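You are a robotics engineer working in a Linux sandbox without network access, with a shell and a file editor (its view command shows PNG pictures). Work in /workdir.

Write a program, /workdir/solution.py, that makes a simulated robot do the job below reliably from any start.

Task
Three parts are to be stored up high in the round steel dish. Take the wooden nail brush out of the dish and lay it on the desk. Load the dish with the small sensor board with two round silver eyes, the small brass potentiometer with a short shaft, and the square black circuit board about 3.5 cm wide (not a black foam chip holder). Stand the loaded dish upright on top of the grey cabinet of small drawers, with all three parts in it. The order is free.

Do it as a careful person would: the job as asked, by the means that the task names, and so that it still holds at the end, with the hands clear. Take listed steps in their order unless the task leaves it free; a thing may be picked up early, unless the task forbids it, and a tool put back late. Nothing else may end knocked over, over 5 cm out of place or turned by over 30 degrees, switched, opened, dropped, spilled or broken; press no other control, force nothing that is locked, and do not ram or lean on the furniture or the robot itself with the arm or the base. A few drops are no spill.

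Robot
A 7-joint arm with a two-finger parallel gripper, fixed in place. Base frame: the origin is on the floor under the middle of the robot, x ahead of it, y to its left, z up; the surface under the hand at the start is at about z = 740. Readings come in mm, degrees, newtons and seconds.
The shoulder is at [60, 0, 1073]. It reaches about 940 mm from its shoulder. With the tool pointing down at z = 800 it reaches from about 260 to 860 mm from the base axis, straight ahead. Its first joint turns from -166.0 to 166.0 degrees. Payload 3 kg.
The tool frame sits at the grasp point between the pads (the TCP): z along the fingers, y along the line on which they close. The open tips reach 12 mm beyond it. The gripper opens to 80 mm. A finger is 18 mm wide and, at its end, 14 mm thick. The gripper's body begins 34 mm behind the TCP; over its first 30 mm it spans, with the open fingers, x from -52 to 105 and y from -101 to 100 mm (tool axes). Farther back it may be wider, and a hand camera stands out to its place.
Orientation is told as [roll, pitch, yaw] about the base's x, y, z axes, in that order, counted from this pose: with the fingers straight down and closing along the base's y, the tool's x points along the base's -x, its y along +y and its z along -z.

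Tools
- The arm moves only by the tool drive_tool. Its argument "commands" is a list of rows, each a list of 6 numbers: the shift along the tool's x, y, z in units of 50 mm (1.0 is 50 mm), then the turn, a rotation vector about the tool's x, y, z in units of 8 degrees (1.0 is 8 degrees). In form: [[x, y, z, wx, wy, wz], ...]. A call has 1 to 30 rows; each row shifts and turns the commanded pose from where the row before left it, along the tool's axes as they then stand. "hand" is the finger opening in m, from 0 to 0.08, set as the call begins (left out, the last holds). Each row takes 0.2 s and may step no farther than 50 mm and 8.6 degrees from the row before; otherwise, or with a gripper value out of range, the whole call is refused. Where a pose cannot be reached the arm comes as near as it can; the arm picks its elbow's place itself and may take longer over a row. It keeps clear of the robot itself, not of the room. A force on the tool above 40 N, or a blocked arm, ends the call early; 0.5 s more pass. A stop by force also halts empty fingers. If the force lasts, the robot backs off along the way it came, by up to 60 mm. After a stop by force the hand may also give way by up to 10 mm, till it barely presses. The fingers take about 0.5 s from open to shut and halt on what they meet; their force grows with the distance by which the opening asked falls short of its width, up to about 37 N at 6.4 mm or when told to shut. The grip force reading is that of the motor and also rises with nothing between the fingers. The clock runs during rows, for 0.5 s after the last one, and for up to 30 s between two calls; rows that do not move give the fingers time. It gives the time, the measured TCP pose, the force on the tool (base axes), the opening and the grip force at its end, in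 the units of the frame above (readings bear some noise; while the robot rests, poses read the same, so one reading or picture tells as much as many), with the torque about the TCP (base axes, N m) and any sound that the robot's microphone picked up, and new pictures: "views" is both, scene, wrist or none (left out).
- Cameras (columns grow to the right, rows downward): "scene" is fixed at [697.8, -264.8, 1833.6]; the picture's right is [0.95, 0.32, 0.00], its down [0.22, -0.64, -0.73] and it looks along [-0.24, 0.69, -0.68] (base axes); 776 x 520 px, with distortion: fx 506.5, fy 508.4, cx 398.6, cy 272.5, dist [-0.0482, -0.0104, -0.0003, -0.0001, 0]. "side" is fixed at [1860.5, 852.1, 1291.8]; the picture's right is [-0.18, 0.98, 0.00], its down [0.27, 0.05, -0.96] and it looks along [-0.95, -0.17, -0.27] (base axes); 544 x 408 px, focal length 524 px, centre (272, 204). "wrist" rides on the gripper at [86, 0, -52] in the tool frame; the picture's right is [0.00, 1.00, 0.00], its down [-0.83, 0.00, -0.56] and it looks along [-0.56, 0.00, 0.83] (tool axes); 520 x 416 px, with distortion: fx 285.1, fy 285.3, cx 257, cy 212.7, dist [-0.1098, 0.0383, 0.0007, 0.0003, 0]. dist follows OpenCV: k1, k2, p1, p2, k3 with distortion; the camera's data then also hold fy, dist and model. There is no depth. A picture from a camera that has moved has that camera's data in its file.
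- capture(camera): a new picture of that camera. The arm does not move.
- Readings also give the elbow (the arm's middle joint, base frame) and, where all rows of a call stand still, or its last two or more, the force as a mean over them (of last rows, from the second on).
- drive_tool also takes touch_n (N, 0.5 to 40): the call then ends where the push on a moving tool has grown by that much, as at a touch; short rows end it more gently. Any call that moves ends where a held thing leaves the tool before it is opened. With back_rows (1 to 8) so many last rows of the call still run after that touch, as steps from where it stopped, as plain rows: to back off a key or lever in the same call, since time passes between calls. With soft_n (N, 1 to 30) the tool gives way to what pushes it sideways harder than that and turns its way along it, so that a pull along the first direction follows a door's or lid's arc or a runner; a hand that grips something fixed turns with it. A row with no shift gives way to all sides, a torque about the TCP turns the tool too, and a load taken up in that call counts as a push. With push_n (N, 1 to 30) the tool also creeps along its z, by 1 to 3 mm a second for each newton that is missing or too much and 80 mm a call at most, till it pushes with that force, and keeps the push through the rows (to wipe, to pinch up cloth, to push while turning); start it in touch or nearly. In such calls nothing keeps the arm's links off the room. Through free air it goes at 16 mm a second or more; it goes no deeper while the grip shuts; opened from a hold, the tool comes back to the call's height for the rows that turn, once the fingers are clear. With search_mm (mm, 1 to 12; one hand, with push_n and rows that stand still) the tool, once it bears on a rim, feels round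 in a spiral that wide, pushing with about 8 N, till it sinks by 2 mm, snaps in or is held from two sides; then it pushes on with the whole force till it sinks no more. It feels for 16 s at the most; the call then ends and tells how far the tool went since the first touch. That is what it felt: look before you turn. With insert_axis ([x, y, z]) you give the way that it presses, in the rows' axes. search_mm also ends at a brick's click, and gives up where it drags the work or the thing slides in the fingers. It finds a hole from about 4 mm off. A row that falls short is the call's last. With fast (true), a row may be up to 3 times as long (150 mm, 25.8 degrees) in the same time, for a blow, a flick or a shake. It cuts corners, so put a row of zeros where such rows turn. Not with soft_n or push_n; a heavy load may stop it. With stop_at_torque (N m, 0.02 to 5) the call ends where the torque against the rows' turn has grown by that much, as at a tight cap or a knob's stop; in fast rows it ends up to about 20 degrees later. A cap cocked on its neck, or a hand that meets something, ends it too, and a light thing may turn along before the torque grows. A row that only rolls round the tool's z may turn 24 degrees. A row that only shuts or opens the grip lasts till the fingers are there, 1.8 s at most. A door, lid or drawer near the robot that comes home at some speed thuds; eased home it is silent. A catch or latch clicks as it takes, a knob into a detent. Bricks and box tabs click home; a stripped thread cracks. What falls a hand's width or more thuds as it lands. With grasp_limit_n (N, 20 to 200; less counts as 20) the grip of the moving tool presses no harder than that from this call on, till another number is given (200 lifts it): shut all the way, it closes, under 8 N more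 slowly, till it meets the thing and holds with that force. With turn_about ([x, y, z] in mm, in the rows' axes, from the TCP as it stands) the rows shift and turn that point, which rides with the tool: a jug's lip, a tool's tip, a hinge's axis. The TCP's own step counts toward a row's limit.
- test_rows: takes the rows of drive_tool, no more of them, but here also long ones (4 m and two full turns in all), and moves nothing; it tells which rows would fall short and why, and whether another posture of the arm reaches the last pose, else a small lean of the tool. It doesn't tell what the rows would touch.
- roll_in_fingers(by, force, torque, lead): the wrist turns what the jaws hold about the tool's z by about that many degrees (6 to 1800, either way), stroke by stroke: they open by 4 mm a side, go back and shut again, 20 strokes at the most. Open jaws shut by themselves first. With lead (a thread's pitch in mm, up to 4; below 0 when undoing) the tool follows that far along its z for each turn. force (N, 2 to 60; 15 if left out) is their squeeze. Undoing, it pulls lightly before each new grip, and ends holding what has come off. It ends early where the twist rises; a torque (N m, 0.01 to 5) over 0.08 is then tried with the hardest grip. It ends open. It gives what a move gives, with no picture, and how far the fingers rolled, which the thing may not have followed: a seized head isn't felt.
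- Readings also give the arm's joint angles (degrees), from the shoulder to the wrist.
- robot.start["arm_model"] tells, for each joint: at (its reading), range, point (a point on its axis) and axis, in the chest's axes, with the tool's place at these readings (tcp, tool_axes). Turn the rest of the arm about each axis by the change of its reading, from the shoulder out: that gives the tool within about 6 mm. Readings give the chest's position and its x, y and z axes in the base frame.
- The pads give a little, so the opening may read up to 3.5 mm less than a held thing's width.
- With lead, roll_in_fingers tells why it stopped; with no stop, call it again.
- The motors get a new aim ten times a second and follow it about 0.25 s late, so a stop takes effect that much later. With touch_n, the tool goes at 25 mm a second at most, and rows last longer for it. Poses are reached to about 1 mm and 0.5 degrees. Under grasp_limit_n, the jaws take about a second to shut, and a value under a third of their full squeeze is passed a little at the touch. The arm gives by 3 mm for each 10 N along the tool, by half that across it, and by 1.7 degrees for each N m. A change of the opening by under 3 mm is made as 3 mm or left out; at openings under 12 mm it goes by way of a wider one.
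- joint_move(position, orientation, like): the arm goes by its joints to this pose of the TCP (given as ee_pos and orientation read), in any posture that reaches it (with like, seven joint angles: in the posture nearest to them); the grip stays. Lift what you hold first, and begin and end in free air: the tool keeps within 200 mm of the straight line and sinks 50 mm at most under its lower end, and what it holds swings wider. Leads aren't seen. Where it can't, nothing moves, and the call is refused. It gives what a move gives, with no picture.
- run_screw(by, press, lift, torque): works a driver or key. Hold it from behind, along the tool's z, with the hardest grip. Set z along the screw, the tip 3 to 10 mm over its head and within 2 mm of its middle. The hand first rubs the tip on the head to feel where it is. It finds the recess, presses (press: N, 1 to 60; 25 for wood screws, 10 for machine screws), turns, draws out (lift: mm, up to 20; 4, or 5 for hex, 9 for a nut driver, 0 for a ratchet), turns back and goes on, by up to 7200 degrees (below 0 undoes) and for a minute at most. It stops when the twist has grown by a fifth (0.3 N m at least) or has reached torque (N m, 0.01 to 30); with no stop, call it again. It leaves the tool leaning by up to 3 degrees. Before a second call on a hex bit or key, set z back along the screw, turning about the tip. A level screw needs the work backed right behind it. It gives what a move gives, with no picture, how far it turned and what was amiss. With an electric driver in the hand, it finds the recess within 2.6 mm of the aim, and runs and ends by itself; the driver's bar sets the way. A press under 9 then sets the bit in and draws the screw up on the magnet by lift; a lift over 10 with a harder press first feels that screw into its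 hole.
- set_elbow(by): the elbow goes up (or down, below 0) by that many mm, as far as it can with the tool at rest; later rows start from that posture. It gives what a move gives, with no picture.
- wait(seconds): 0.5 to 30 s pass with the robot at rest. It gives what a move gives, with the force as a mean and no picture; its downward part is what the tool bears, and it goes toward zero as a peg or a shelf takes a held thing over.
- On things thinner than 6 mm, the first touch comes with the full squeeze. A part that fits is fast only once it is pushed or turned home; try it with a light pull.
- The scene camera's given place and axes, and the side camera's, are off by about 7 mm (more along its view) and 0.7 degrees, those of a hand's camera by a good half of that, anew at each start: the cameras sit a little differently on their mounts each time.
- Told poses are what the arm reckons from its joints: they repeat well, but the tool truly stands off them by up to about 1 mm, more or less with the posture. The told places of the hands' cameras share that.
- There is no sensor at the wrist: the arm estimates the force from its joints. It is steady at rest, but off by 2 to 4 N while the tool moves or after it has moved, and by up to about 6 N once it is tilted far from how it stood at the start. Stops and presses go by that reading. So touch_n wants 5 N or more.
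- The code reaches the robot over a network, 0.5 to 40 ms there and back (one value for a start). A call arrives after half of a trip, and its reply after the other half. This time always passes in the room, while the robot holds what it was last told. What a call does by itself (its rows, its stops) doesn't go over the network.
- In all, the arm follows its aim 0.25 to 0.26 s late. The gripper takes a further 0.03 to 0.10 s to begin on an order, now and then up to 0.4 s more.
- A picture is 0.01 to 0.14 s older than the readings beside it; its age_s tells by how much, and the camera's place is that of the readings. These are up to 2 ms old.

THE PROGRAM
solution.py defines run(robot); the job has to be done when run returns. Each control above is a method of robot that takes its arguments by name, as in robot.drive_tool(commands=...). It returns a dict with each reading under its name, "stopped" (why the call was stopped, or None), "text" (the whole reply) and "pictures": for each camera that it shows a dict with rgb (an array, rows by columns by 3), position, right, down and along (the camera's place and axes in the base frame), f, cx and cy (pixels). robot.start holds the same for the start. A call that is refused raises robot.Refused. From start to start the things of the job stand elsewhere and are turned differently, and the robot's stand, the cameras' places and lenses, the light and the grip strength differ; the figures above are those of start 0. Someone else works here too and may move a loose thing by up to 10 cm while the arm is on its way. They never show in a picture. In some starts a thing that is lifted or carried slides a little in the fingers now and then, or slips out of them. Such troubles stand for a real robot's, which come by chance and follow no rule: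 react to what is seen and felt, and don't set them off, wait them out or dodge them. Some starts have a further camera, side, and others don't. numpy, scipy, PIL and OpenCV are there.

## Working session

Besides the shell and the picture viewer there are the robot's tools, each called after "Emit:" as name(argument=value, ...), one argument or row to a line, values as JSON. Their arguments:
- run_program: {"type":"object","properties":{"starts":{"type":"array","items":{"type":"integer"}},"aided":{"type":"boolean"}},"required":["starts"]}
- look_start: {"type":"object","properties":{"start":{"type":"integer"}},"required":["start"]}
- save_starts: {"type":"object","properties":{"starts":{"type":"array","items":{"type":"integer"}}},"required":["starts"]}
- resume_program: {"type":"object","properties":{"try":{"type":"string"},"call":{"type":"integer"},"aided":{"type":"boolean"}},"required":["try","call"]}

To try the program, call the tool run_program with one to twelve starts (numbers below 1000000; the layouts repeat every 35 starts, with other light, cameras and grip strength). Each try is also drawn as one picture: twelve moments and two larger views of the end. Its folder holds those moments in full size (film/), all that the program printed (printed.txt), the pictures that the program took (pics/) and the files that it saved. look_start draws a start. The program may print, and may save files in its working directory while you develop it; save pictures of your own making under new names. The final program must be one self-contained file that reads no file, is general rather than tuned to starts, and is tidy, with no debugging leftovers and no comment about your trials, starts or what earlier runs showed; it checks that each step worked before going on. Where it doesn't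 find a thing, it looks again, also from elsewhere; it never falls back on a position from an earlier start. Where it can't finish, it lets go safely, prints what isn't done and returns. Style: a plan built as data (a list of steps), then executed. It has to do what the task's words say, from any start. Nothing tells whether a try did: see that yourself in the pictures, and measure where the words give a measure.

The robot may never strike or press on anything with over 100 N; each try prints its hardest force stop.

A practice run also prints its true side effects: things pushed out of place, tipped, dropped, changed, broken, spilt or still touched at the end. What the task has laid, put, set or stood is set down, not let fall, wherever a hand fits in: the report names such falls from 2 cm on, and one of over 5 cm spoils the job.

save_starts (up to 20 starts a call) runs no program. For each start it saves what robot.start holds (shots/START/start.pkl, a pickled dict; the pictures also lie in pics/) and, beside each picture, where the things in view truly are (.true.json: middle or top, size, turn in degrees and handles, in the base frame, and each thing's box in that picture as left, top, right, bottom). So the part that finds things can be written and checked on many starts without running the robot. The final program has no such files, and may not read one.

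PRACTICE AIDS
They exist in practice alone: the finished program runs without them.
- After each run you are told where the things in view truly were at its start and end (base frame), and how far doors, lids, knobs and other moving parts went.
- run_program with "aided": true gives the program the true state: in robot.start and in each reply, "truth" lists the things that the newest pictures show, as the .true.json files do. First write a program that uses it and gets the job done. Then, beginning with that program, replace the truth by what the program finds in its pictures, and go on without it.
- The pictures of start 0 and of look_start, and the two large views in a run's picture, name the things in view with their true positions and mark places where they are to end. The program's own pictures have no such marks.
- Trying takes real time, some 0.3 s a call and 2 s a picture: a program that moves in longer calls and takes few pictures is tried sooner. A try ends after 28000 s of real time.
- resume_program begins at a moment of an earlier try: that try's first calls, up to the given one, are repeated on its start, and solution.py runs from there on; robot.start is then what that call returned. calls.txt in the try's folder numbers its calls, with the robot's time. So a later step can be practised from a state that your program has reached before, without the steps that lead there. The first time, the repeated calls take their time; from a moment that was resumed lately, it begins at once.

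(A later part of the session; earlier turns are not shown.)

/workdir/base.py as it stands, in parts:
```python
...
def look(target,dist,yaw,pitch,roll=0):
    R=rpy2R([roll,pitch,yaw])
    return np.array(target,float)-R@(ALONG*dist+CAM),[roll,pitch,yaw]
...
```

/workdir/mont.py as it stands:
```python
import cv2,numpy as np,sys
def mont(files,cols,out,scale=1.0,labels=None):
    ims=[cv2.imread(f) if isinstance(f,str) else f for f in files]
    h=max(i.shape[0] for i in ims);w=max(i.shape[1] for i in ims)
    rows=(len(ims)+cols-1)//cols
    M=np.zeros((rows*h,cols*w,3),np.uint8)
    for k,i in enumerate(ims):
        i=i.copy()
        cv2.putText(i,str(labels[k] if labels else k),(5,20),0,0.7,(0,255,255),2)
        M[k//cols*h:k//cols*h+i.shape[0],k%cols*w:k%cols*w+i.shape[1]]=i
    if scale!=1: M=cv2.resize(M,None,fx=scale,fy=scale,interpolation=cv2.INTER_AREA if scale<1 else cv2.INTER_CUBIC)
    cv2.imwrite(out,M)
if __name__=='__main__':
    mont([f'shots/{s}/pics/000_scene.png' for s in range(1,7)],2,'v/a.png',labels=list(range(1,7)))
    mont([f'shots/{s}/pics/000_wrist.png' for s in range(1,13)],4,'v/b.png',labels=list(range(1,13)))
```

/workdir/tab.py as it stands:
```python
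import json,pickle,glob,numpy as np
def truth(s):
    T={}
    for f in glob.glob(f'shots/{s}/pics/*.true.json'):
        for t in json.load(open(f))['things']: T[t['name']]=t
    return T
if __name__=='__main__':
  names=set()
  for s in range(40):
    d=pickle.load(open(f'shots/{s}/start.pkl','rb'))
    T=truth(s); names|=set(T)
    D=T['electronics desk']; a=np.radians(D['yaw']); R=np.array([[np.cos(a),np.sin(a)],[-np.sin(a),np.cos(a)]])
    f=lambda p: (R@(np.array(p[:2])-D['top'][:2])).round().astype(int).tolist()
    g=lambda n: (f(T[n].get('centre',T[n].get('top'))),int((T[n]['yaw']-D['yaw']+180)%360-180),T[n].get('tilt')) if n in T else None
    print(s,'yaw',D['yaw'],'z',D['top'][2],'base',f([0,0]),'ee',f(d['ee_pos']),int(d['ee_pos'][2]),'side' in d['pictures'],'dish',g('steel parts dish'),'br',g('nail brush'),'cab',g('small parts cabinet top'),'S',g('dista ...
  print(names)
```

```bash
cd /workdir; mkdir -p src; cat > src/a_head.py <<'E'
"""Empty the steel dish, load it with three small parts and stand it on the drawer cabinet.

Lengths are mm, angles degrees. A pose is [x, y, z, roll, pitch, yaw] of the TCP in the base frame.
"""
import itertools
from dataclasses import dataclass, field

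import cv2
import numpy as np
from scipy import ndimage
from scipy.optimize import least_squares
from scipy.spatial.transform import Rotation

DESK_Z = 740.0
REACH = 900.0
TIP = 12.0
OPEN = 80.0
UP = np.array([0.0, 0.0, 1.0])
TOOL_DOWN = np.diag([-1.0, 1.0, -1.0])
CAMERA_ON_TOOL = np.array([86.0, 0.0, -52.0])


class Trouble(Exception):
    """A step did not work; it may be tried again after a new look."""


# ---------------------------------------------------------------- geometry

def heading(angle):
    """Level unit vector(s) at this angle from the base's x."""
    a = np.radians(angle)
    return np.stack([np.cos(a), np.sin(a), np.zeros_like(a)], -1)


def turn_z(angle):
    return Rotation.from_euler("z", angle, degrees=True).as_matrix()


def axes_of(pose):
    """The tool's axes, as columns, for one pose or many."""
    return Rotation.from_euler("xyz", np.asarray(pose)[..., 3:], degrees=True).as_matrix() @ TOOL_DOWN


def shifted(pose, shift):
    out = np.array(pose, float)
    out[..., :3] += shift
    return out


def combinations(*values):
    """One array for each argument, running through all their combinations."""
    return np.array(list(itertools.product(*values)), float).T


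def ramp(value, low, high):
    return np.clip((value - low) / (high - low), 0, 1)


def blur(image, sigma):
    return cv2.GaussianBlur(image.astype(np.float32), (0, 0), sigma)


class Grid:
    """A square, level raster: columns run along x and rows along y."""

    def __init__(self, centre, half, step):
        self.step = step
        self.size = 2 * int(round(half / step)) + 1
        self.origin = np.array(centre[:2], float) - step * (self.size // 2)

    def point(self, row, col):
        return self.origin + self.step * np.stack([col, row], -1)

    def points(self):
        return self.point(*np.indices((self.size, self.size)))

    def best(self, score):
        return self.point(*np.unravel_index(np.argmax(score), score.shape))

    def sample(self, image, points):
        cell = np.rint((points[..., :2] - self.origin) / self.step).astype(int).clip(0, self.size - 1)
        return image[cell[..., 1], cell[..., 0]]

E
cat > src/b_arm.py <<'E'

# ---------------------------------------------------------------- the arm

class Kinematics:
    """Judges poses by the elbow-up posture that reaches them."""

    LIMITS = np.array([[-155, 155], [-90, 90], [-1, 1], [38, 170], [-75, 75], [7, 165], [-195, 105]])
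    MARGINS = np.array([20, 15, 0.5, 18, 35, 14, 25])

    def __init__(self, start):
        model, chest = start["arm_model"], np.array(start["chest position"])
        self.at = np.array(model["at"])
        self.pivots = np.array(model["point"]) + chest
        self.axes = np.array(model["axis"]) / np.linalg.norm(model["axis"], axis=1)[:, None]
        self.tcp = np.array(model["tcp"]) + chest
        self.tool = np.array(model["tool_axes"]).T
        self.shoulder = self.pivots[0]

    def bearing(self, point):
        offset = np.asarray(point)[..., :2] - self.shoulder[:2]
        return np.degrees(np.arctan2(offset[..., 1], offset[..., 0]))

    def radius(self, point):
        return np.linalg.norm(np.asarray(point)[..., :2] - self.shoulder[:2], axis=-1)

    def unwound(self, pose):
        """The pose with its yaw counted the way that the last joint can turn to it."""
        pose = np.array(pose, float)
        middle = self.bearing(pose) + 45
        pose[..., 5] = middle + (pose[..., 5] - middle + 180) % 360 - 180
        return pose

    def between(self, first, last, count):
        """Poses from first to last, on an arc round the shoulder."""
        ends = self.unwound([first, last])
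        ends[:, :2] = np.column_stack([self.radius(ends), self.bearing(ends)])
        poses = np.linspace(ends[0], ends[1], count + 1)
        poses[:, :2] = self.shoulder[:2] + poses[:, :1] * heading(poses[:, 1])[:, :2]
        return poses

    def forward(self, joints):
        """The TCP's places, the tool's axes and the Jacobians for many postures."""
        turn, shift = np.tile(np.eye(3), (len(joints), 1, 1)), np.zeros((len(joints), 3))
        pivots, axes = [], []
        for pivot, axis, angle in zip(self.pivots, self.axes, np.radians(joints - self.at).T):
            pivots.append(turn @ pivot + shift)
            axes.append(turn @ axis)
            turn = turn @ Rotation.from_rotvec(angle[:, None] * axis).as_matrix()
            shift = pivots[-1] - turn @ pivot
        place = turn @ self.tcp + shift
        columns = [np.hstack([np.cross(a, place - p) / 300, a]) for a, p in zip(axes, pivots)]
        return place, turn @ self.tool, np.stack(columns, -1)

    def strain(self, poses):
        """0 for an easy pose, more near a joint's limit or a straight wrist, infinite out of reach."""
        poses = self.unwound(np.atleast_2d(poses))
        joints = np.tile([0.0, 25, 0, 105, 0, 50, 0], (len(poses), 1))
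        joints[:, 0] = self.bearing(poses)
        joints[:, 6] = joints[:, 0] - poses[:, 5]
        wanted = axes_of(poses)
        for _ in range(16):
            place, axes, jacobian = self.forward(joints)
            jacobian[:, :, 2] = 0
            twist = Rotation.from_matrix(wanted @ axes.transpose(0, 2, 1)).as_rotvec()
            error = np.hstack([(poses[:, :3] - place) / 300, twist])
            normal = jacobian @ jacobian.transpose(0, 2, 1) + 1e-3 * np.eye(6)
            step = jacobian.transpose(0, 2, 1) @ np.linalg.solve(normal, error[..., None])
            joints += np.degrees(step[..., 0]).clip(-25, 25)
        room = np.minimum(joints - self.LIMITS[:, 0], self.LIMITS[:, 1] - joints) / self.MARGINS
        reached = (np.abs(error).max(1) < 0.004) & (room.min(1) > 0)
        return np.where(reached, ((1 - room.clip(0, 1)) ** 2).sum(1), np.inf)


class Slipped(Trouble):
    """The held thing has left the fingers."""


class Arm:
    """Moves and grips, each checked against the readings."""

    REST = [0.0] * 6

    def __init__(self, robot):
        self.robot = robot
        self.reply = robot.start
        self.model = Kinematics(robot.start)
        self.holding = False

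    @property
    def pose(self):
        return self.model.unwound(self.reply["ee_pos"] + self.reply["orientation"])

    @property
    def width(self):
        return self.reply["width"]

    def drive(self, rows, **options):
        """Run the rows; True if a touch ended them."""
        for first in range(0, len(rows), 30):
            self.reply = self.robot.drive_tool(commands=rows[first:first + 30], **options)
            stopped = self.reply["stopped"] or ""
            if self.holding and ("left the tool" in stopped or self.width < 0.6):
                self.holding = False
                raise Slipped("it slipped out of the fingers")
            if stopped:
                return True
        return False

    def rows_to(self, pose, step):
        change = self.model.unwound(pose) - self.pose
        count = 1 + int(max(1.2 * np.linalg.norm(change[:3]) / step, np.abs(change[3:]).sum() / min(7.5, step / 4)))
        poses = self.model.between(self.pose, pose, count)
        back = axes_of(poses).transpose(0, 2, 1)
        shifts = back[:-1] @ np.diff(poses[:, :3], axis=0)[..., None]
        turns = Rotation.from_matrix(back[:-1] @ axes_of(poses[1:])).as_rotvec(degrees=True)
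        return np.hstack([shifts[..., 0] / 50, turns / 8]).tolist()

    def move(self, pose, step=40.0):
        """Go through free air to the pose."""
        if self.drive(self.rows_to(pose, step) + [self.REST]):
            raise Trouble("the arm met something on its way")
        if np.linalg.norm(self.pose[:3] - pose[:3]) > 8:
            raise Trouble("the arm fell short of its aim")

    def feel(self, pose, step=2.5):
        """Creep to the pose; True if the tool touched something on the way."""
        return self.drive(self.rows_to(pose, step), touch_n=5)

    def set_fingers(self, opening):
        self.holding = False
        self.drive([self.REST] * 3, hand=float(np.clip(opening, 0, OPEN)) / 1000)

    def raise_elbow(self):
        """Bring a drifted elbow back up, which keeps the wrist from flipping over."""
        joints = self.reply["joint angles"]
        if abs(joints[2] * np.sin(np.radians(joints[1]))) > 3 or abs(joints[2]) > 45:
            self.reply = self.robot.set_elbow(by=150)

E
cat > src/c_view.py <<'E'

# ---------------------------------------------------------------- pictures

def colour_channels(rgb):
    """Warmth (red over blue), tint (green over the others) and brightness, all as logarithms."""
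    log = np.log(blur(rgb, 0.7) + 8)
    red, green, blue = log.transpose(2, 0, 1)
    return np.dstack([red - blue, green - 0.55 * red - 0.45 * blue, log.mean(2)])


def wood_colour(rgb):
    """The colour channels of the desk: the commonest bright and warm colour in the picture."""
    pixels = colour_channels(rgb).reshape(-1, 3)
    pixels = pixels[np.abs(pixels[:, 1] - 0.035) < 0.06]
    votes, edges = np.histogram(pixels[:, 0], 65, (0.25, 0.9), weights=np.exp(2 * pixels[:, 2]))
    warmth = edges[np.argmax(ndimage.gaussian_filter1d(votes, 4) * np.exp(5 * edges[1:]))]
    pixels = pixels[np.abs(pixels[:, 0] - warmth) < 0.06]
    return np.median(pixels[pixels[:, 2] > np.median(pixels[:, 2])], axis=0)


class View:
    """An undistorted picture with its camera, and what each pixel looks like."""

    BORDER = 20

    def __init__(self, picture, wood):
        axes = np.column_stack([picture[name] for name in ("right", "down", "along")])
        self.told_axes = Rotation.from_matrix(axes).as_matrix()
        self.told_place = np.array(picture["position"], float)
        self.axes, self.place = self.told_axes, self.told_place
        lens = np.array([[picture["f"], 0, picture["cx"]], [0, picture.get("fy", picture["f"]), picture["cy"]],
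                         [0, 0, 1.0]])
        self.lens = lens + [[0, 0, self.BORDER], [0, 0, self.BORDER], [0, 0, 0]]
        rows, cols = picture["rgb"].shape[:2]
        maps = cv2.initUndistortRectifyMap(lens, np.array(picture.get("dist", np.zeros(5)), float), None, self.lens,
                                           (cols + 2 * self.BORDER, rows + 2 * self.BORDER), cv2.CV_32FC1)
        self.rgb = cv2.remap(picture["rgb"], *maps, cv2.INTER_CUBIC, borderMode=cv2.BORDER_REPLICATE)
        self.seen = (cv2.remap(np.ones((rows, cols), np.float32), *maps, cv2.INTER_LINEAR) > 0.99).astype(np.float32)
        self.classify(wood)

    def classify(self, wood):
        """Compare each pixel with the wood round about it, which follows shadows and sheen."""
        colour = colour_channels(self.rgb)
        self.brightness = colour[..., 2]
        change = colour - wood
        for tolerance in ([0.13, 0.05, 0.8], [0.09, 0.05, 0.5], [0.08, 0.05, 0.4]):
            bare = cv2.erode((np.abs(change) < tolerance).all(2).astype(np.float32), np.ones((7, 7)))
            weighted = np.dstack([colour * bare[..., None], bare])
            coarse = cv2.resize(weighted, None, fx=0.25, fy=0.25, interpolation=cv2.INTER_AREA)
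            local = cv2.resize(blur(coarse, 3) + 0.03 * blur(coarse, 12), bare.shape[::-1])
            change = colour - (local[..., :3] + 0.001 * wood) / (local[..., 3:] + 0.001)
        warmth, tint, light = change.astype(np.float32).transpose(2, 0, 1)
        self.change = change
        dark = ramp(-light, 0.35, 0.85)
        self.looks = {
            "solid": np.maximum.reduce([ramp(-warmth, 0.07, 0.25), ramp(warmth, 0.12, 0.3), dark,
                                        ramp(np.abs(tint), 0.05, 0.11)]),
            "brass": ramp(warmth, 0.08, 0.3) * ramp(tint, 0.0, 0.07),
            "beech": ramp(warmth, 0.02, 0.14) * (1 - ramp(np.abs(tint), 0.05, 0.09)) * (1 - dark),
        }
        self.looks["wood"] = 1 - self.looks["solid"]

    def remount(self, error):
        """Correct the told camera by a shift and a turn on its mount."""
        self.place = self.told_place + self.told_axes @ error[:3]
        self.axes = self.told_axes @ Rotation.from_rotvec(error[3:], degrees=True).as_matrix()

    def pixels(self, points):
        ray = (points - self.place) @ self.axes @ self.lens.T
        return ray[..., :2] / np.maximum(ray[..., 2:], 1e-3)

    def hide(self, corners):
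        """Leave out what lies behind this convex body."""
        outline = cv2.convexHull(self.pixels(corners).clip(-3000, 3000).astype(np.int32))
        cv2.fillConvexPoly(self.seen, outline, 0)

    def flatten(self, image, grid, z):
        """The image as it falls on the level plane at z."""
        to_world = np.array([[grid.step, 0, grid.origin[0]], [0, grid.step, grid.origin[1]], [0, 0, z]])
        to_world[:, 2] -= self.place
        return cv2.warpPerspective(image, self.lens @ self.axes.T @ to_world, (grid.size, grid.size),
                                   flags=cv2.INTER_LINEAR | cv2.WARP_INVERSE_MAP)

    def cast(self, points, z):
        """Where the points are seen against the level plane at z."""
        ray = points - self.place
        return self.place[:2] + ray[..., :2] * (z - self.place[2]) / ray[..., 2:]

E
cat > t3.py <<'E'
import pickle,cv2,numpy as np
exec(open('src/a_head.py').read()+open('src/b_arm.py').read()+open('src/c_view.py').read())
from mont import mont
from scipy.cluster.vq import kmeans2
out=[]
for s in range(40):
    d=pickle.load(open(f'shots/{s}/start.pkl','rb'))
    g=Grid([60,0],1000,8); M=np.zeros((g.size,g.size,3),np.uint8)
    for k,c in enumerate(('scene','wrist')):
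        p=d['pictures'][c]; w=wood_colour(p['rgb']); v=View(p,w)
        M[...,k+1]=255*v.flatten(v.looks['wood']*v.seen,g,740)
    out.append(M[::-1])
mont(out,8,'v/a.png',scale=0.9)
E
time python3 t3.py
```

```text
real	0m21.662s
user	0m19.581s
sys	0m3.217s
```

View /workdir/v/a.png

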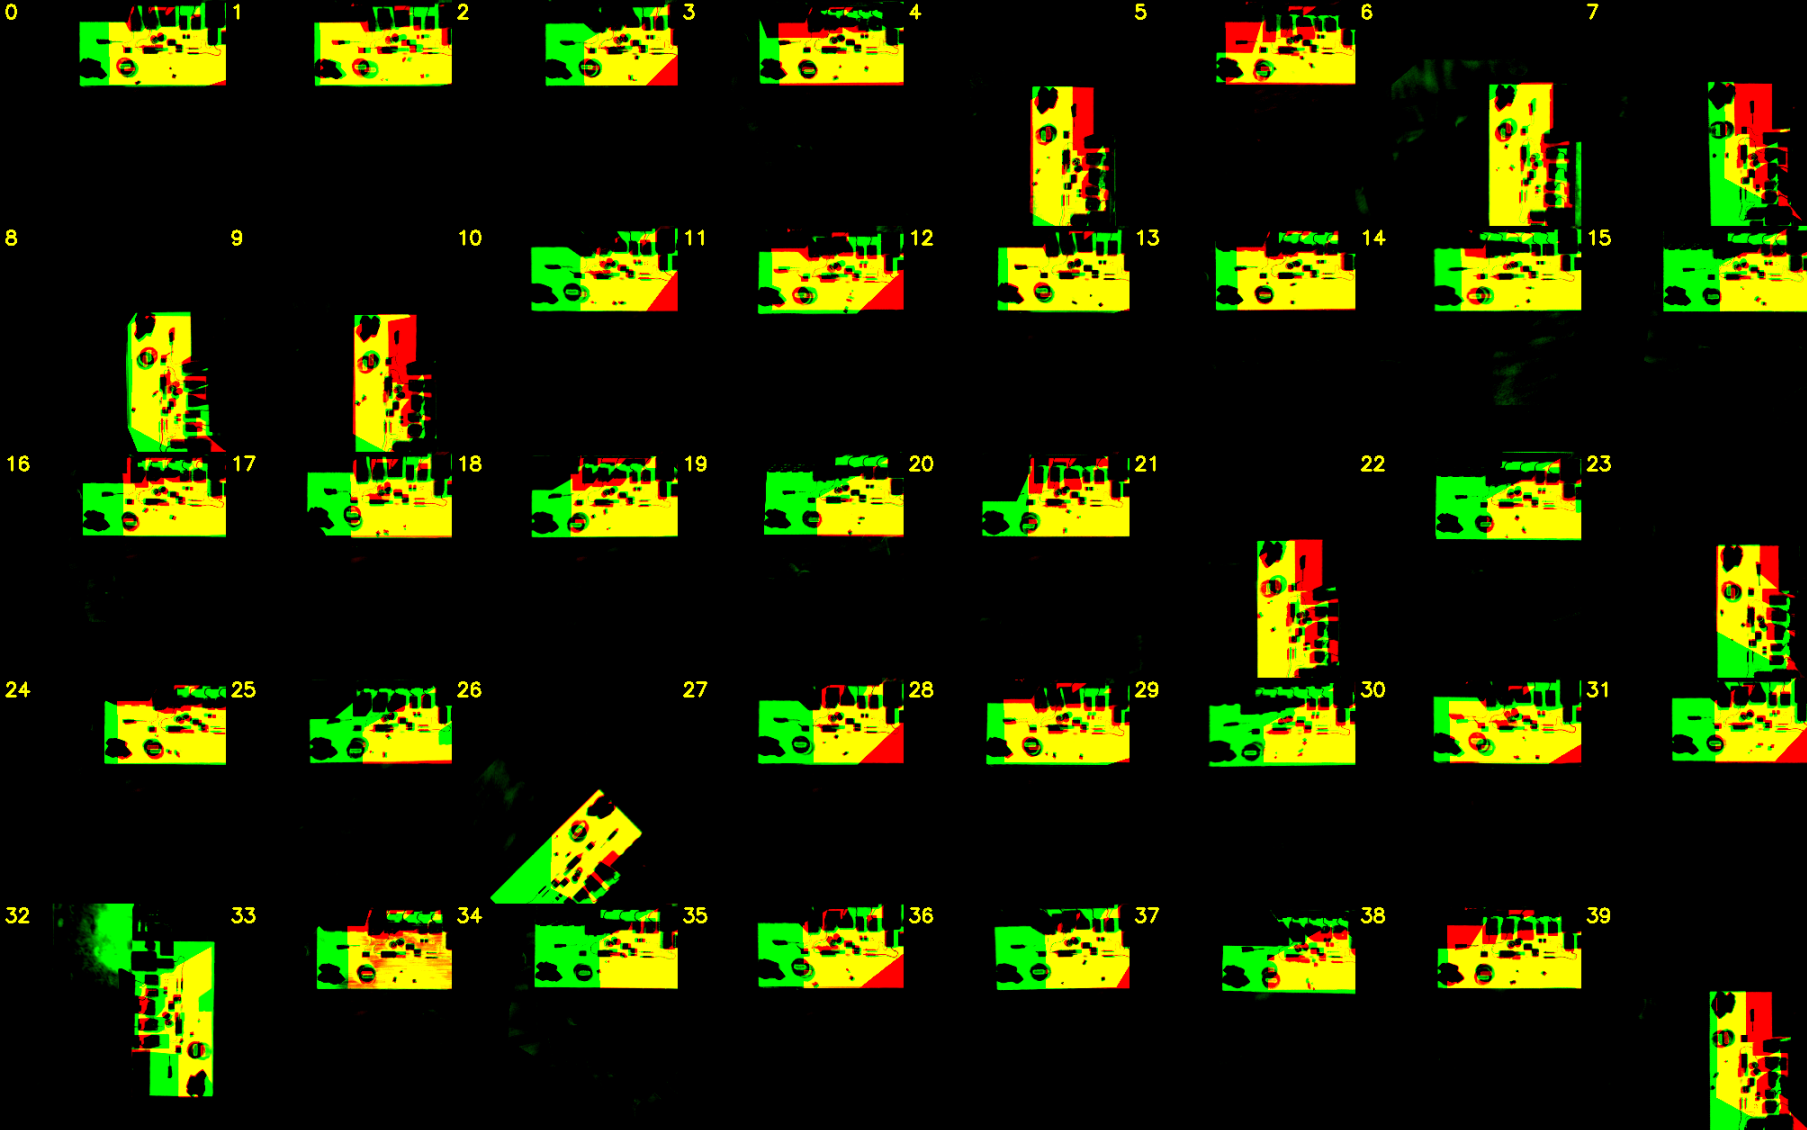

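```bash
cd /workdir; cat > collect.py <<'E'

import pickle
from scipy.cluster.vq import kmeans2
def run(robot):
    arm=Arm(robot); K=arm.model; log=[]; T={}
    def upd(r):
        for t in r.get('truth',[]): T[t['name']]=t
    upd(robot.start)
    g=Grid(K.shoulder,1000,8); bare=0
    for c in ('scene','wrist'):
        p=robot.start['pictures'][c]; w=wood_colour(p['rgb']); v=View(p,w)
        bare=np.maximum(bare,v.flatten(v.looks['wood']*v.seen*(v.brightness>w[2]-0.55).astype(np.float32),g,DESK_Z))
    bare=ndimage.binary_opening(bare>0.5,np.ones((5,5)))
    lab,n=ndimage.label(bare); bare=lab==1+np.argmax(np.bincount(lab.ravel())[1:])
    P=g.points()[bare]; P=P[K.radius(P)<REACH]
    P=P[np.argsort(K.bearing(P))]
    C,_=kmeans2(P,P[(np.linspace(.1,.9,5)*len(P)).astype(int)],minit='matrix')
    C=C[np.argsort(K.bearing(C))]
    if abs(K.bearing(C[-1])-K.bearing(arm.pose))<abs(K.bearing(C[0])-K.bearing(arm.pose)): C=C[::-1]
    def shoot(name):
        r=robot.capture(camera='wrist'); upd(r)
        log.append(dict(name=name,pic=r['pictures']['wrist'],pose=arm.pose,width=arm.width,q=arm.reply['joint angles'],truth={t['name']:t for t in r['truth']}))
    def viewpoint(target,dist,zmin,yaw=None,avoid=[]):
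        ry,pitch,aim=combinations(range(-90,181,15),range(-10,36,5),(22,34))
        poses=np.zeros((len(ry),6)); poses[:,4]=pitch; poses[:,5]=K.bearing(target)+ry
        A=axes_of(poses); ray=(A@np.stack([-np.sin(np.radians(aim)),0*aim,np.cos(np.radians(aim))],1)[...,None])[...,0]
        poses[:,:3]=target-dist*ray-A@CAMERA_ON_TOOL
        cost=K.strain(poses)+np.where(poses[:,2]<zmin,np.inf,0)
        cost+=np.abs(K.unwound(poses)[:,5]-arm.pose[5])/200 if yaw is None else np.abs(ry-yaw)/20
        if avoid: cost+=sum(3*(1-np.minimum(np.degrees(np.arccos((ray@a).clip(-1,1))),40)/40) for a in avoid)
        else: cost+=np.degrees(np.arccos(-ray[:,2].clip(-1,1)))/10
        i=np.argmin(cost); print('view',target.round(),poses[i].round(),round(cost[i],2))
        return poses[i],ray[i]
    def go(p):
        arm.raise_elbow(); arm.move(p); print('   ',arm.reply['joint angles'],arm.reply['t'])
    for i,c in enumerate(C):
        p,_=viewpoint(np.r_[c,DESK_Z],470,1110,yaw=(-30,60,0,90,15)[i]); go(p); shoot('survey')
    cab=np.array(T['small parts cabinet top']['top']); av=[]
    for d in (380,460):
        p,r=viewpoint(cab,d,1130,avoid=av); av.append(r); go(p); shoot('cabinet')
    go(shifted(arm.pose,0)*[0,0,0,0,0,1]+np.r_[C[2],1130,0,0,0])
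    for n in ['steel parts dish','distance sensor','brass potentiometer','stepper driver board']:
        c=np.array(T[n]['centre']); av=[]
        for d in ((290,270) if 'dish' in n else (210,200)):
            p,r=viewpoint(c,d,850,avoid=av); av.append(r); go(p); shoot(n)
        p=np.r_[c[:2],835,0,0,arm.pose[5]]
        if np.isfinite(K.strain(p)[0]): go(p); shoot(n+' last'); go(shifted(p,60*UP))
    pickle.dump(dict(start={k:v for k,v in robot.start.items()},log=log,truth=T),open('data.pkl','wb'))
E
cat src/a_head.py src/b_arm.py src/c_view.py collect.py > solution.py
```

```text
(no output)
```

Emit:
run_program(
  starts=[7,32],
  aided=true,
)

```text
start 7: the program crashed; ended at 24 s after 14 calls; force stops 0; side effects: none; picture: runs/006_start7/film.png
truly, at the start (base frame, mm): nail brush middle [340.0, -150.0, 771.0], turned -90.0 degrees; electronics desk top [450.0, -430.0, 740.0], turned -90.0 degrees; distance sensor middle [356.0, -376.0, 747.0], turned -93.0 degrees; parts dish top [340.0, -150.0, 754.0], turned -90.0 degrees; brass potentiometer middle [449.0, -196.0, 748.0], turned 2.0 degrees; stepper driver board middle [246.0, -381.0, 744.0], turned 51.0 degrees; steel parts dish middle [340.0, -150.0, 761.0], turned -90.0 degrees; small parts cabinet top top [835.0, 60.0, 1040.0], turned -90.0 degrees; trimmer middle [782.0, -17.0, 975.0], turned -93.0 degrees; top right small parts cabinet drawer middle [830.0, -86.0, 988.0], slid to 0.0 (shut 0.0, open 125.0)
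truly, at the end (base frame, mm): nail brush middle [340.0, -150.0, 771.0], turned -90.0 degrees; electronics desk top [450.0, -430.0, 740.0], turned -90.0 degrees; distance sensor middle [356.0, -376.0, 747.0], turned -93.0 degrees; parts dish top [340.0, -150.0, 754.0], turned -90.0 degrees; brass potentiometer middle [449.0, -196.0, 748.0], turned 2.0 degrees; stepper driver board middle [246.0, -381.0, 744.0], turned 51.0 degrees; steel parts dish middle [340.0, -150.0, 761.0], turned -90.0 degrees; small parts cabinet top top [835.0, 60.0, 1040.0], turned -90.0 degrees; clogged carbon filter middle [723.0, -510.0, 829.0], turned -90.0 degrees; fan rotor middle [747.0, -510.0, 827.0], turned to 0.0 degrees (shut 0.0, open 360.0); green rechargeable cell middle [496.0, -600.0, 748.0], turned -90.0 degrees; orange rechargeable cell middle [511.0, -600.0, 748.0], turned -90.0 degrees; blue rechargeable cell middle [526.0, -600.0, 748.0], turned -90.0 degrees; blinker kit board middle [570.0, -535.0, 746.0], turned -90.0 degrees; purple rechargeable cell middle [541.0, -600.0, 748.0], turned -90.0 degrees; cell tray middle [520.0, -600.0, 744.0], turned -90.0 degrees
truly, parts that move: top right small parts cabinet drawer slides from 0 (shut) to 125 (open) mm: 0 at the start, 0 to 0 on the way, 0 at the end; top second small parts cabinet drawer slides from 0 (shut) to 125 (open) mm: 0 at the start, 0 to 0 on the way, 0 at the end; top third small parts cabinet drawer slides from 0 (shut) to 125 (open) mm: 0 at the start, 0 to 0 on the way, 0 at the end; top left small parts cabinet drawer slides from 0 (shut) to 125 (open) mm: 0 at the start, 0 to 0 on the way, 0 at the end; second second small parts cabinet drawer slides from 0 (shut) to 125 (open) mm: 0 at the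 start, 0 to 0 on the way, 0 at the end; second third small parts cabinet drawer slides from 0 (shut) to 125 (open) mm: 0 at the start, 0 to 0 on the way, 0 at the end; second right small parts cabinet drawer slides from 0 (shut) to 125 (open) mm: 0 at the start, 0 to 0 on the way, 0 at the end; supply power key slides from 0 (shut) to 2 (open) mm: -0 at the start, -0 to -0 on the way, -0 at the end
view [510.  89. 740.] [ 556.   73. 1118.    0.   35.  -19.] 0.1
    [-8.7, 11.8, 12.8, 95.4, 10.9, 105.6, 23.4] 3.9
view [ 592. -161.  740.] [ 627. -127. 1118.    0.   35.   43.] 0.1
    [-13.9, 19.5, 12.6, 85.8, -28.3, 100.5, -43.3] 6.5
view [ 572. -543.  740.] [ 533. -502. 1130.    0.    5.  -47.] 1.7
    [-43.3, 30.1, -5.1, 66.5, 2.3, 88.6, -0.9] 11.4
view [ 327. -354.  740.] [ 366. -325. 1118.    0.   35.   37.] 0.1
    [-35.8, -13.4, 2.2, 128.3, -32.6, 79.8, -60.9] 15.5
view [ 324. -696.  740.] [ 291. -650. 1130.    0.    5.  -54.] 1.7
    [-58.2, 30.6, -17.5, 67.0, 6.9, 88.3, -19.7] 19.8
view [ 835.   60. 1040.] [ 792.   80. 1328.    0.   35.  154.] 1.14
Traceback (most recent call last):
  File "solution.py", line 349, in run
    p,r=viewpoint(cab,d,1130,avoid=av); av.append(r); go(p); shoot('cabinet')
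                                                      ~~^^^
  File "solution.py", line 344, in go
    arm.raise_elbow(); arm.move(p); print('   ',arm.reply['joint angles'],arm.reply['t'])
                       ~~~~~~~~^^^
  File "solution.py", line 206, in move
    raise Trouble("the arm fell short of its aim")
<run_path>.Trouble: the arm fell short of its aim

start 32: the program crashed; ended at 40 s after 21 calls; force stops 0; side effects: none; picture: runs/006_start32/film.png
truly, at the start (base frame, mm): nail brush middle [810.0, -300.0, 771.0], turned 90.0 degrees; electronics desk top [700.0, -20.0, 740.0], turned 90.0 degrees; distance sensor middle [673.0, -228.0, 747.0], turned 62.0 degrees; parts dish top [810.0, -300.0, 754.0], turned 90.0 degrees; brass potentiometer middle [820.0, -34.0, 748.0], turned -105.0 degrees; stepper driver board middle [763.0, -162.0, 744.0], turned -83.0 degrees; steel parts dish middle [810.0, -300.0, 761.0], turned 90.0 degrees; small parts cabinet top top [315.0, -510.0, 1040.0], turned 90.0 degrees; top right small parts cabinet drawer middle [320.0, -364.0, 988.0], slid to 0.0 (shut 0.0, open 125.0); top third small parts cabinet drawer middle [320.0, -461.0, 988.0], slid to 0.0 (shut 0.0, open 125.0); second right small parts cabinet drawer middle [320.0, -364.0, 915.0], slid to 0.0 (shut 0.0, open 125.0); choke coil middle [366.0, -336.0, 907.0], turned 86.0 degrees; top second small parts cabinet drawer middle [320.0, -558.0, 988.0], slid to 0.0 (shut 0.0, open 125.0); second third small parts cabinet drawer middle [320.0, -461.0, 915.0], slid to 0.0 (shut 0.0, open 125.0); film capacitor middle [364.0, -434.0, 903.0], turned 90.0 degrees; third right small parts cabinet drawer middle [320.0, -364.0, 842.0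], slid to 0.0 (shut 0.0, open 125.0)
truly, at the end (base frame, mm): nail brush middle [810.0, -300.0, 771.0], turned 90.0 degrees; electronics desk top [700.0, -20.0, 740.0], turned 90.0 degrees; distance sensor middle [673.0, -228.0, 747.0], turned 62.0 degrees; parts dish top [810.0, -300.0, 754.0], turned 90.0 degrees; brass potentiometer middle [820.0, -34.0, 748.0], turned -105.0 degrees; stepper driver board middle [763.0, -162.0, 744.0], turned -83.0 degrees; steel parts dish middle [810.0, -300.0, 761.0], turned 90.0 degrees; small parts cabinet top top [315.0, -510.0, 1040.0], turned 90.0 degrees; soldering iron middle [644.0, -86.0, 780.0], turned 90.0 degrees; driver chip middle [756.0, -158.0, 747.0], turned -83.0 degrees; iron stand middle [645.0, -72.0, 763.0], turned 90.0 degrees
truly, parts that move: top right small parts cabinet drawer slides from 0 (shut) to 125 (open) mm: 0 at the start, 0 to 0 on the way, 0 at the end; top third small parts cabinet drawer slides from 0 (shut) to 125 (open) mm: 0 at the start, 0 to 0 on the way, 0 at the end; second right small parts cabinet drawer slides from 0 (shut) to 125 (open) mm: 0 at the start, 0 to 0 on the way, 0 at the end; top second small parts cabinet drawer slides from 0 (shut) to 125 (open) mm: 0 at the start, 0 to 0 on the way, 0 at the end; second third small parts cabinet drawer slides from 0 (shut) to 125 (open) mm: 0 at the start, 0 to 0 on the way, 0 at the end; third right small parts cabinet drawer slides from 0 (shut) to 125 (open) mm: 0 at the start, 0 to 0 on the way, 0 at the end; top left small parts cabinet drawer slides from 0 (shut) to 125 (open) mm: 0 at the start, 0 to 0 on the way, 0 at the end; voltage dial turns from 0 (shut) to 270 (open) degrees: 0 at the start, 0 to 0 on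 the way, 0 at the end
view [ 547. -519.  740.] [ 542. -498. 1134.    0.   10.  -77.] 1.2
    [-45.3, 35.3, -3.4, 57.2, 6.7, 96.3, 28.9] 5.4
view [ 698. -257.  740.] [ 707. -249. 1134.    0.   15.   38.] 0.7
    [-26.3, 35.1, 15.0, 58.4, -20.3, 96.6, -51.9] 9.6
view [830.  61. 740.] [ 774.   57. 1130.    0.    5.    5.] 1.73
    [-4.5, 38.9, 16.1, 53.0, -9.6, 94.0, 4.0] 13.2
view [558. 109. 740.] [ 548.  157. 1118.    0.   35.  102.] 0.1
    [0.2, -2.7, 29.0, 116.5, -32.9, 79.2, -63.4] 18.4
view [690. 414. 740.] [ 653.  372. 1130.    0.    5.   48.] 1.7
    [13.6, 35.7, 30.3, 61.7, -17.4, 91.6, -8.2] 21.7
view [ 315. -510. 1040.] [ 350. -479. 1328.    0.   35.   42.] 0.13
    [-31.2, 0.6, -15.2, 85.5, -34.7, 94.3, -90.5] 29.2
view [ 315. -510. 1040.] [  94. -555. 1335.    0.  -10.   12.] 0.15
    [-58.0, 7.8, -36.7, 70.9, 14.6, 105.3, -102.5] 32.0
Traceback (most recent call last):
  File "solution.py", line 350, in run
    go(shifted(arm.pose,0)*[0,0,0,0,0,1]+np.r_[C[2],1130,0,0,0])
    ~~^^^^^^^^^^^^^^^^^^^^^^^^^^^^^^^^^^^^^^^^^^^^^^^^^^^^^^^^^^
  File "solution.py", line 344, in go
    arm.raise_elbow(); arm.move(p); print('   ',arm.reply['joint angles'],arm.reply['t'])
                       ~~~~~~~~^^^
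  File "solution.py", line 206, in move
    raise Trouble("the arm fell short of its aim")
<run_path>.Trouble: the arm fell short of its aim
```

```bash
cd /workdir; cat > t4.py <<'E'
import pickle,cv2,numpy as np
exec(open('src/a_head.py').read()+open('src/b_arm.py').read()+open('src/c_view.py').read())
from mont import mont
from tab import truth
out=[]
for s,z in ((14,0),(14,740),(19,1040)):
    d=pickle.load(open(f'shots/{s}/start.pkl','rb')); D=truth(s)['electronics desk']['top']
    p=d['pictures']['scene']; v=View(p,wood_colour(p['rgb']))
    g=Grid([D[0]-500,D[1]+200],900 if z==0 else 600,3 if z==0 else 2); im=v.flatten(v.rgb,g,z)[...,::-1].copy()
    for x in range(-1300,400,100):
        c=int((D[0]+x-g.origin[0])/g.step); cv2.line(im,(c,0),(c,12),(0,255,0)); cv2.putText(im,str(x//100),(c-8,25),0,.35,(0,255,0))
    for y in range(-700,1100,100):
        c=int((D[1]+y-g.origin[1])/g.step); cv2.line(im,(0,c),(12,c),(0,255,0)); cv2.putText(im,str(y//100),(14,c+4),0,.35,(0,255,0))
    out.append(im)
mont(out,3,'v/a.png',labels=['']*3)
E
python3 t4.py
```

```text
(no output)
```

View /workdir/v/a.png

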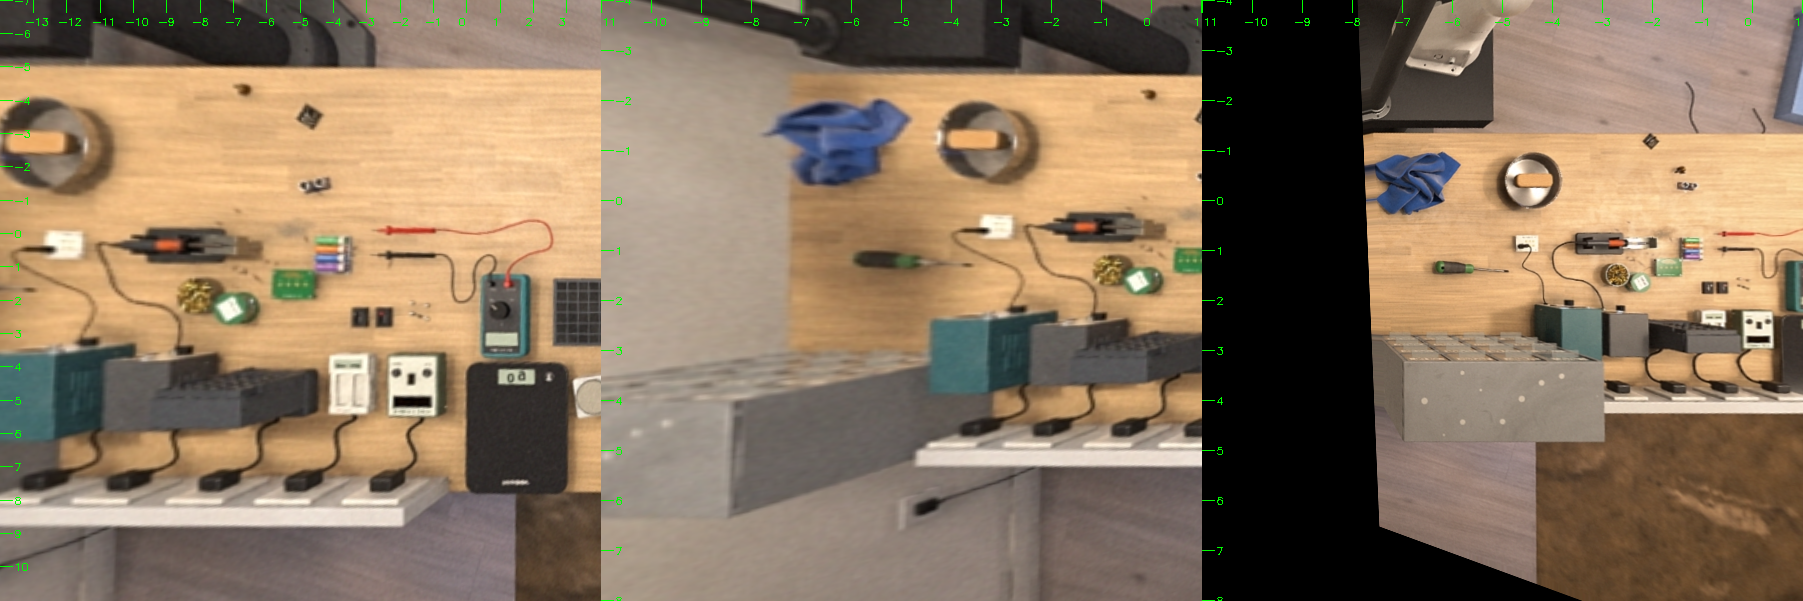

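```bash
cd /workdir; python3 - <<'E'
s=open('src/b_arm.py').read()
s=s.replace("def strain(self, poses):","def strain(self, poses, slack=0.0):")
s=s.replace("room = np.minimum(joints - self.LIMITS[:, 0], self.LIMITS[:, 1] - joints) / self.MARGINS","room = (np.minimum(joints - self.LIMITS[:, 0], self.LIMITS[:, 1] - joints) + slack) / self.MARGINS")
open('src/b_arm.py','w').write(s)
E
cat > src/d_desk.py <<'E'

# ---------------------------------------------------------------- the desk and the room above it

def lattice(xs, ys, zs):
    return combinations(xs, ys, zs).T


def finger_points(opening, side):
    """Points on one finger, in the tool's frame."""
    return np.vstack([lattice((-9, 0, 9), side * (opening / 2 + np.linspace(0, thick, 3)), [z])
                      for z, thick in ((TIP, 14), (-2, 15), (-16, 20), (-30, 26))])


def hand_points(opening):
    """Points on the underside of the fingers, the gripper's body, its camera and the wrist."""
    return np.vstack([
        finger_points(opening, -1), finger_points(opening, 1),
        lattice(np.linspace(-27, 27, 6), np.linspace(-94, 94, 17), [-34]),
        lattice((-33, -11, 11, 33), (-101, 101), [-40]),
        lattice((-52, -40), (-22, 0, 22), [-42]),
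        lattice((75, 94), (-22, 0, 22), [-46]), lattice([106], (-22, 0, 22), [-55]),
        110 * heading(np.arange(0, 360, 30.0)) - 140 * UP])


class Desk:
    """The desk's outline, and the space above it that the pictures have shown to be empty."""

    LEVELS = np.r_[np.arange(0, 72, 4), np.arange(80, 330, 20)].astype(float)
    OVERHANG = 70

    def __init__(self, centre, views):
        self.grid = Grid(centre, REACH + 140, 4.0)
        bare = np.any([view.flatten(view.looks["wood"] * view.lit * view.seen, self.grid, DESK_Z) > 0.5
                       for view in views], 0)
        labels, count = ndimage.label(ndimage.binary_opening(bare, np.ones((9, 9))))
        if not count:
            raise Trouble("the desk is not in sight")
        self.first_sight = labels == 1 + np.argmax(np.bincount(labels.ravel())[1:])
        self.empty = np.zeros((len(self.LEVELS),) + bare.shape, bool)
        self.outline_from(self.first_sight)

    def outline_from(self, bare):
        corners = cv2.boxPoints(cv2.minAreaRect(np.argwhere(bare)[:, ::-1].astype(np.float32)))
        self.inside = cv2.fillConvexPoly(np.zeros(bare.shape, np.uint8), np.rint(corners).astype(np.int32), 1) > 0
        self.to_edge = ndimage.distance_transform_edt(self.inside) * self.grid.step

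    def carve(self, view):
        """All that lies on a line of sight to bare wood is empty."""
        wood = cv2.erode((view.looks["wood"] > 0.6) * view.seen, np.ones((2, 2)))
        for empty, level in zip(self.empty, DESK_Z + self.LEVELS):
            if level < view.place[2] - 40:
                empty |= view.flatten(wood, self.grid, level) > 0.7

    def heights(self):
        """How high things may stand on each cell."""
        tops = np.r_[self.LEVELS, self.LEVELS[-1]]
        standing = tops[np.cumprod(~self.empty, 0, dtype=np.uint8).sum(0)]
        low = np.searchsorted(self.LEVELS, self.OVERHANG)
        hanging = (~self.empty[:low] * tops[1:low + 1, None, None].astype(np.float32)).max(0)
        return np.maximum(standing, hanging) * (self.to_edge > 8)


def mount_error(views):
    """The hand camera's shift and turn on its mount that make the pictures agree best."""
    sift, matcher = cv2.SIFT_create(1500, contrastThreshold=0.02), cv2.BFMatcher()
    marks = []
    for view in views:
        grey = cv2.cvtColor(view.rgb, cv2.COLOR_RGB2GRAY)
        points, codes = sift.detectAndCompute(grey, cv2.erode(view.seen, np.ones((9, 9))).astype(np.uint8))
        marks.append((np.array([[*point.pt, 1] for point in points]) @ np.linalg.inv(view.lens).T, codes))
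    pairs = []
    for a, b in itertools.combinations(range(len(views)), 2):
        found = np.array([(one.queryIdx, one.trainIdx) for one, two in matcher.knnMatch(marks[a][1], marks[b][1], 2)
                          if one.distance < 0.75 * two.distance])
        if len(found) > 8 and np.linalg.norm(views[a].place - views[b].place) > 50:
            pairs.append((views[a], views[b], marks[a][0][found[:, 0]], marks[b][0][found[:, 1]]))

    def misses(error):
        for view in views:
            view.remount(error)
        out = []
        for one, two, rays_one, rays_two in pairs:
            base, u, v = two.place - one.place, rays_one @ one.axes.T, rays_two @ two.axes.T
            across_u, across_v = np.cross(base, u), np.cross(base, v)
            spread = np.hypot(np.linalg.norm((across_u @ two.axes)[:, :2], axis=1),
                              np.linalg.norm((across_v @ one.axes)[:, :2], axis=1))
            out.append((across_u * v).sum(1) / spread * one.lens[0, 0])
        return np.concatenate(out + [error / [3, 3, 3, 0.3, 0.3, 0.3]])

    error = np.zeros(6)
    for scale in (3.0, 1.0, 0.5):
        error = least_squares(misses, error, loss="cauchy", f_scale=scale, x_scale=[1, 1, 1, 0.1, 0.1, 0.1]).x
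    return error

E
python3 - <<'E'
s=open('/workdir/src/c_view.py').read()
s=s.replace("""        self.brightness = colour[..., 2]
""","""        self.brightness = colour[..., 2]
        self.lit = self.brightness > wood[2] - 0.55
""")
open('/workdir/src/c_view.py','w').write(s)
E
cat > collect.py <<'E'

import pickle
from scipy.cluster.vq import kmeans2
def run(robot):
    arm=Arm(robot); K=arm.model; log=[]; T={}
    def upd(r):
        for t in r.get('truth',[]): T[t['name']]=t
    upd(robot.start)
    vs=[View(p,wood_colour(p['rgb'])) for p in (robot.start['pictures'][c] for c in ('scene','wrist'))]
    desk=Desk(K.shoulder,vs); wood=wood_colour(robot.start['pictures']['wrist']['rgb'])
    P=desk.grid.points()[desk.first_sight]; P=P[K.radius(P)<REACH]
    P=P[np.argsort(K.bearing(P))]
    C,_=kmeans2(P,P[(np.linspace(.1,.9,5)*len(P)).astype(int)],minit='matrix')
    C=C[np.argsort(K.bearing(C))]
    if abs(K.bearing(C[-1])-K.bearing(arm.pose))<abs(K.bearing(C[0])-K.bearing(arm.pose)): C=C[::-1]
    def shoot(name):
        r=robot.capture(camera='wrist'); upd(r)
        log.append(dict(name=name,pic=r['pictures']['wrist'],pose=arm.pose,width=arm.width,q=arm.reply['joint angles'],truth={t['name']:t for t in r['truth']}))
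    def viewpoint(target,dist,zmin,yaw=None,avoid=[]):
        ry,pitch,aim=combinations(range(-90,181,15),range(-10,31,5),(22,34))
        poses=np.zeros((len(ry),6)); poses[:,4]=pitch; poses[:,5]=K.bearing(target)+ry
        A=axes_of(poses); ray=(A@np.stack([-np.sin(np.radians(aim)),0*aim,np.cos(np.radians(aim))],1)[...,None])[...,0]
        poses[:,:3]=target-dist*ray-A@CAMERA_ON_TOOL
        cost=K.strain(poses)+np.where(poses[:,2]<zmin,np.inf,0)
        cost+=np.abs(K.unwound(poses)[:,5]-arm.pose[5])/100 if yaw is None else np.abs(ry-yaw)/20
        if avoid: cost+=sum(3*(1-np.minimum(np.degrees(np.arccos((ray@a).clip(-1,1))),40)/40) for a in avoid)
        else: cost+=np.degrees(np.arccos(-ray[:,2].clip(-1,1)))/(10 if target[2]<900 else 30)
        i=np.argmin(cost); print('view',target.round(),poses[i].round(),round(cost[i],2),file=LOG)
        return poses[i],ray[i]
    LOG=open('log.txt','w')
    def ease(p,z):
        r=K.radius(p); q=np.r_[K.shoulder[:2]+(p[:2]-K.shoulder[:2])*np.clip(r,400,620)/r,z,0,0,K.unwound(p)[5]]
        return q
    def go(p):
        arm.raise_elbow(); a=arm.pose; z=max(a[2],p[2])
        routes=[[p],[ease(a,z),ease(p,z),p]]
        if a[2]>1100>p[2]: routes=[[np.r_[p[:2],1110,p[3:]],p],[ease(a,z),ease(p,1110),p]]
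        for route in routes:
            w=[a]+route
            if np.isfinite(K.strain(np.vstack([K.between(x,y,12) for x,y in zip(w,w[1:])]),4)).all(): break
        for x in route: arm.move(x)
        print('   ',len(route),arm.reply['joint angles'],arm.reply['t'],file=LOG)
    try:
        for i,c in enumerate(C):
            p,_=viewpoint(np.r_[c,DESK_Z],480,1110,yaw=(-30,60,0,90,15)[i]); go(p); shoot('survey')
        cab=np.array(T['small parts cabinet top']['top']); av=[]
        for d in (380,460):
            p,r=viewpoint(cab,d,1130,avoid=av); av.append(r); go(p); shoot('cabinet')
        for n in ['steel parts dish','distance sensor','brass potentiometer','stepper driver board']:
            c=np.array(T[n]['centre']); av=[]
            for d in ((290,270) if 'dish' in n else (210,200)):
                p,r=viewpoint(c,d,850,avoid=av); av.append(r); go(p); shoot(n)
            p=np.r_[c[:2],835,0,0,arm.pose[5]]
            if np.isfinite(K.strain(p)[0]): go(p); shoot(n+' last'); go(shifted(p,60*UP))
    finally:
        pickle.dump(dict(start={k:v for k,v in robot.start.items()},log=log,truth=T),open('data.pkl','wb')); LOG.close()
E
cat src/a_head.py src/b_arm.py src/c_view.py src/d_desk.py collect.py > solution.py
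```

```text
(no output)
```

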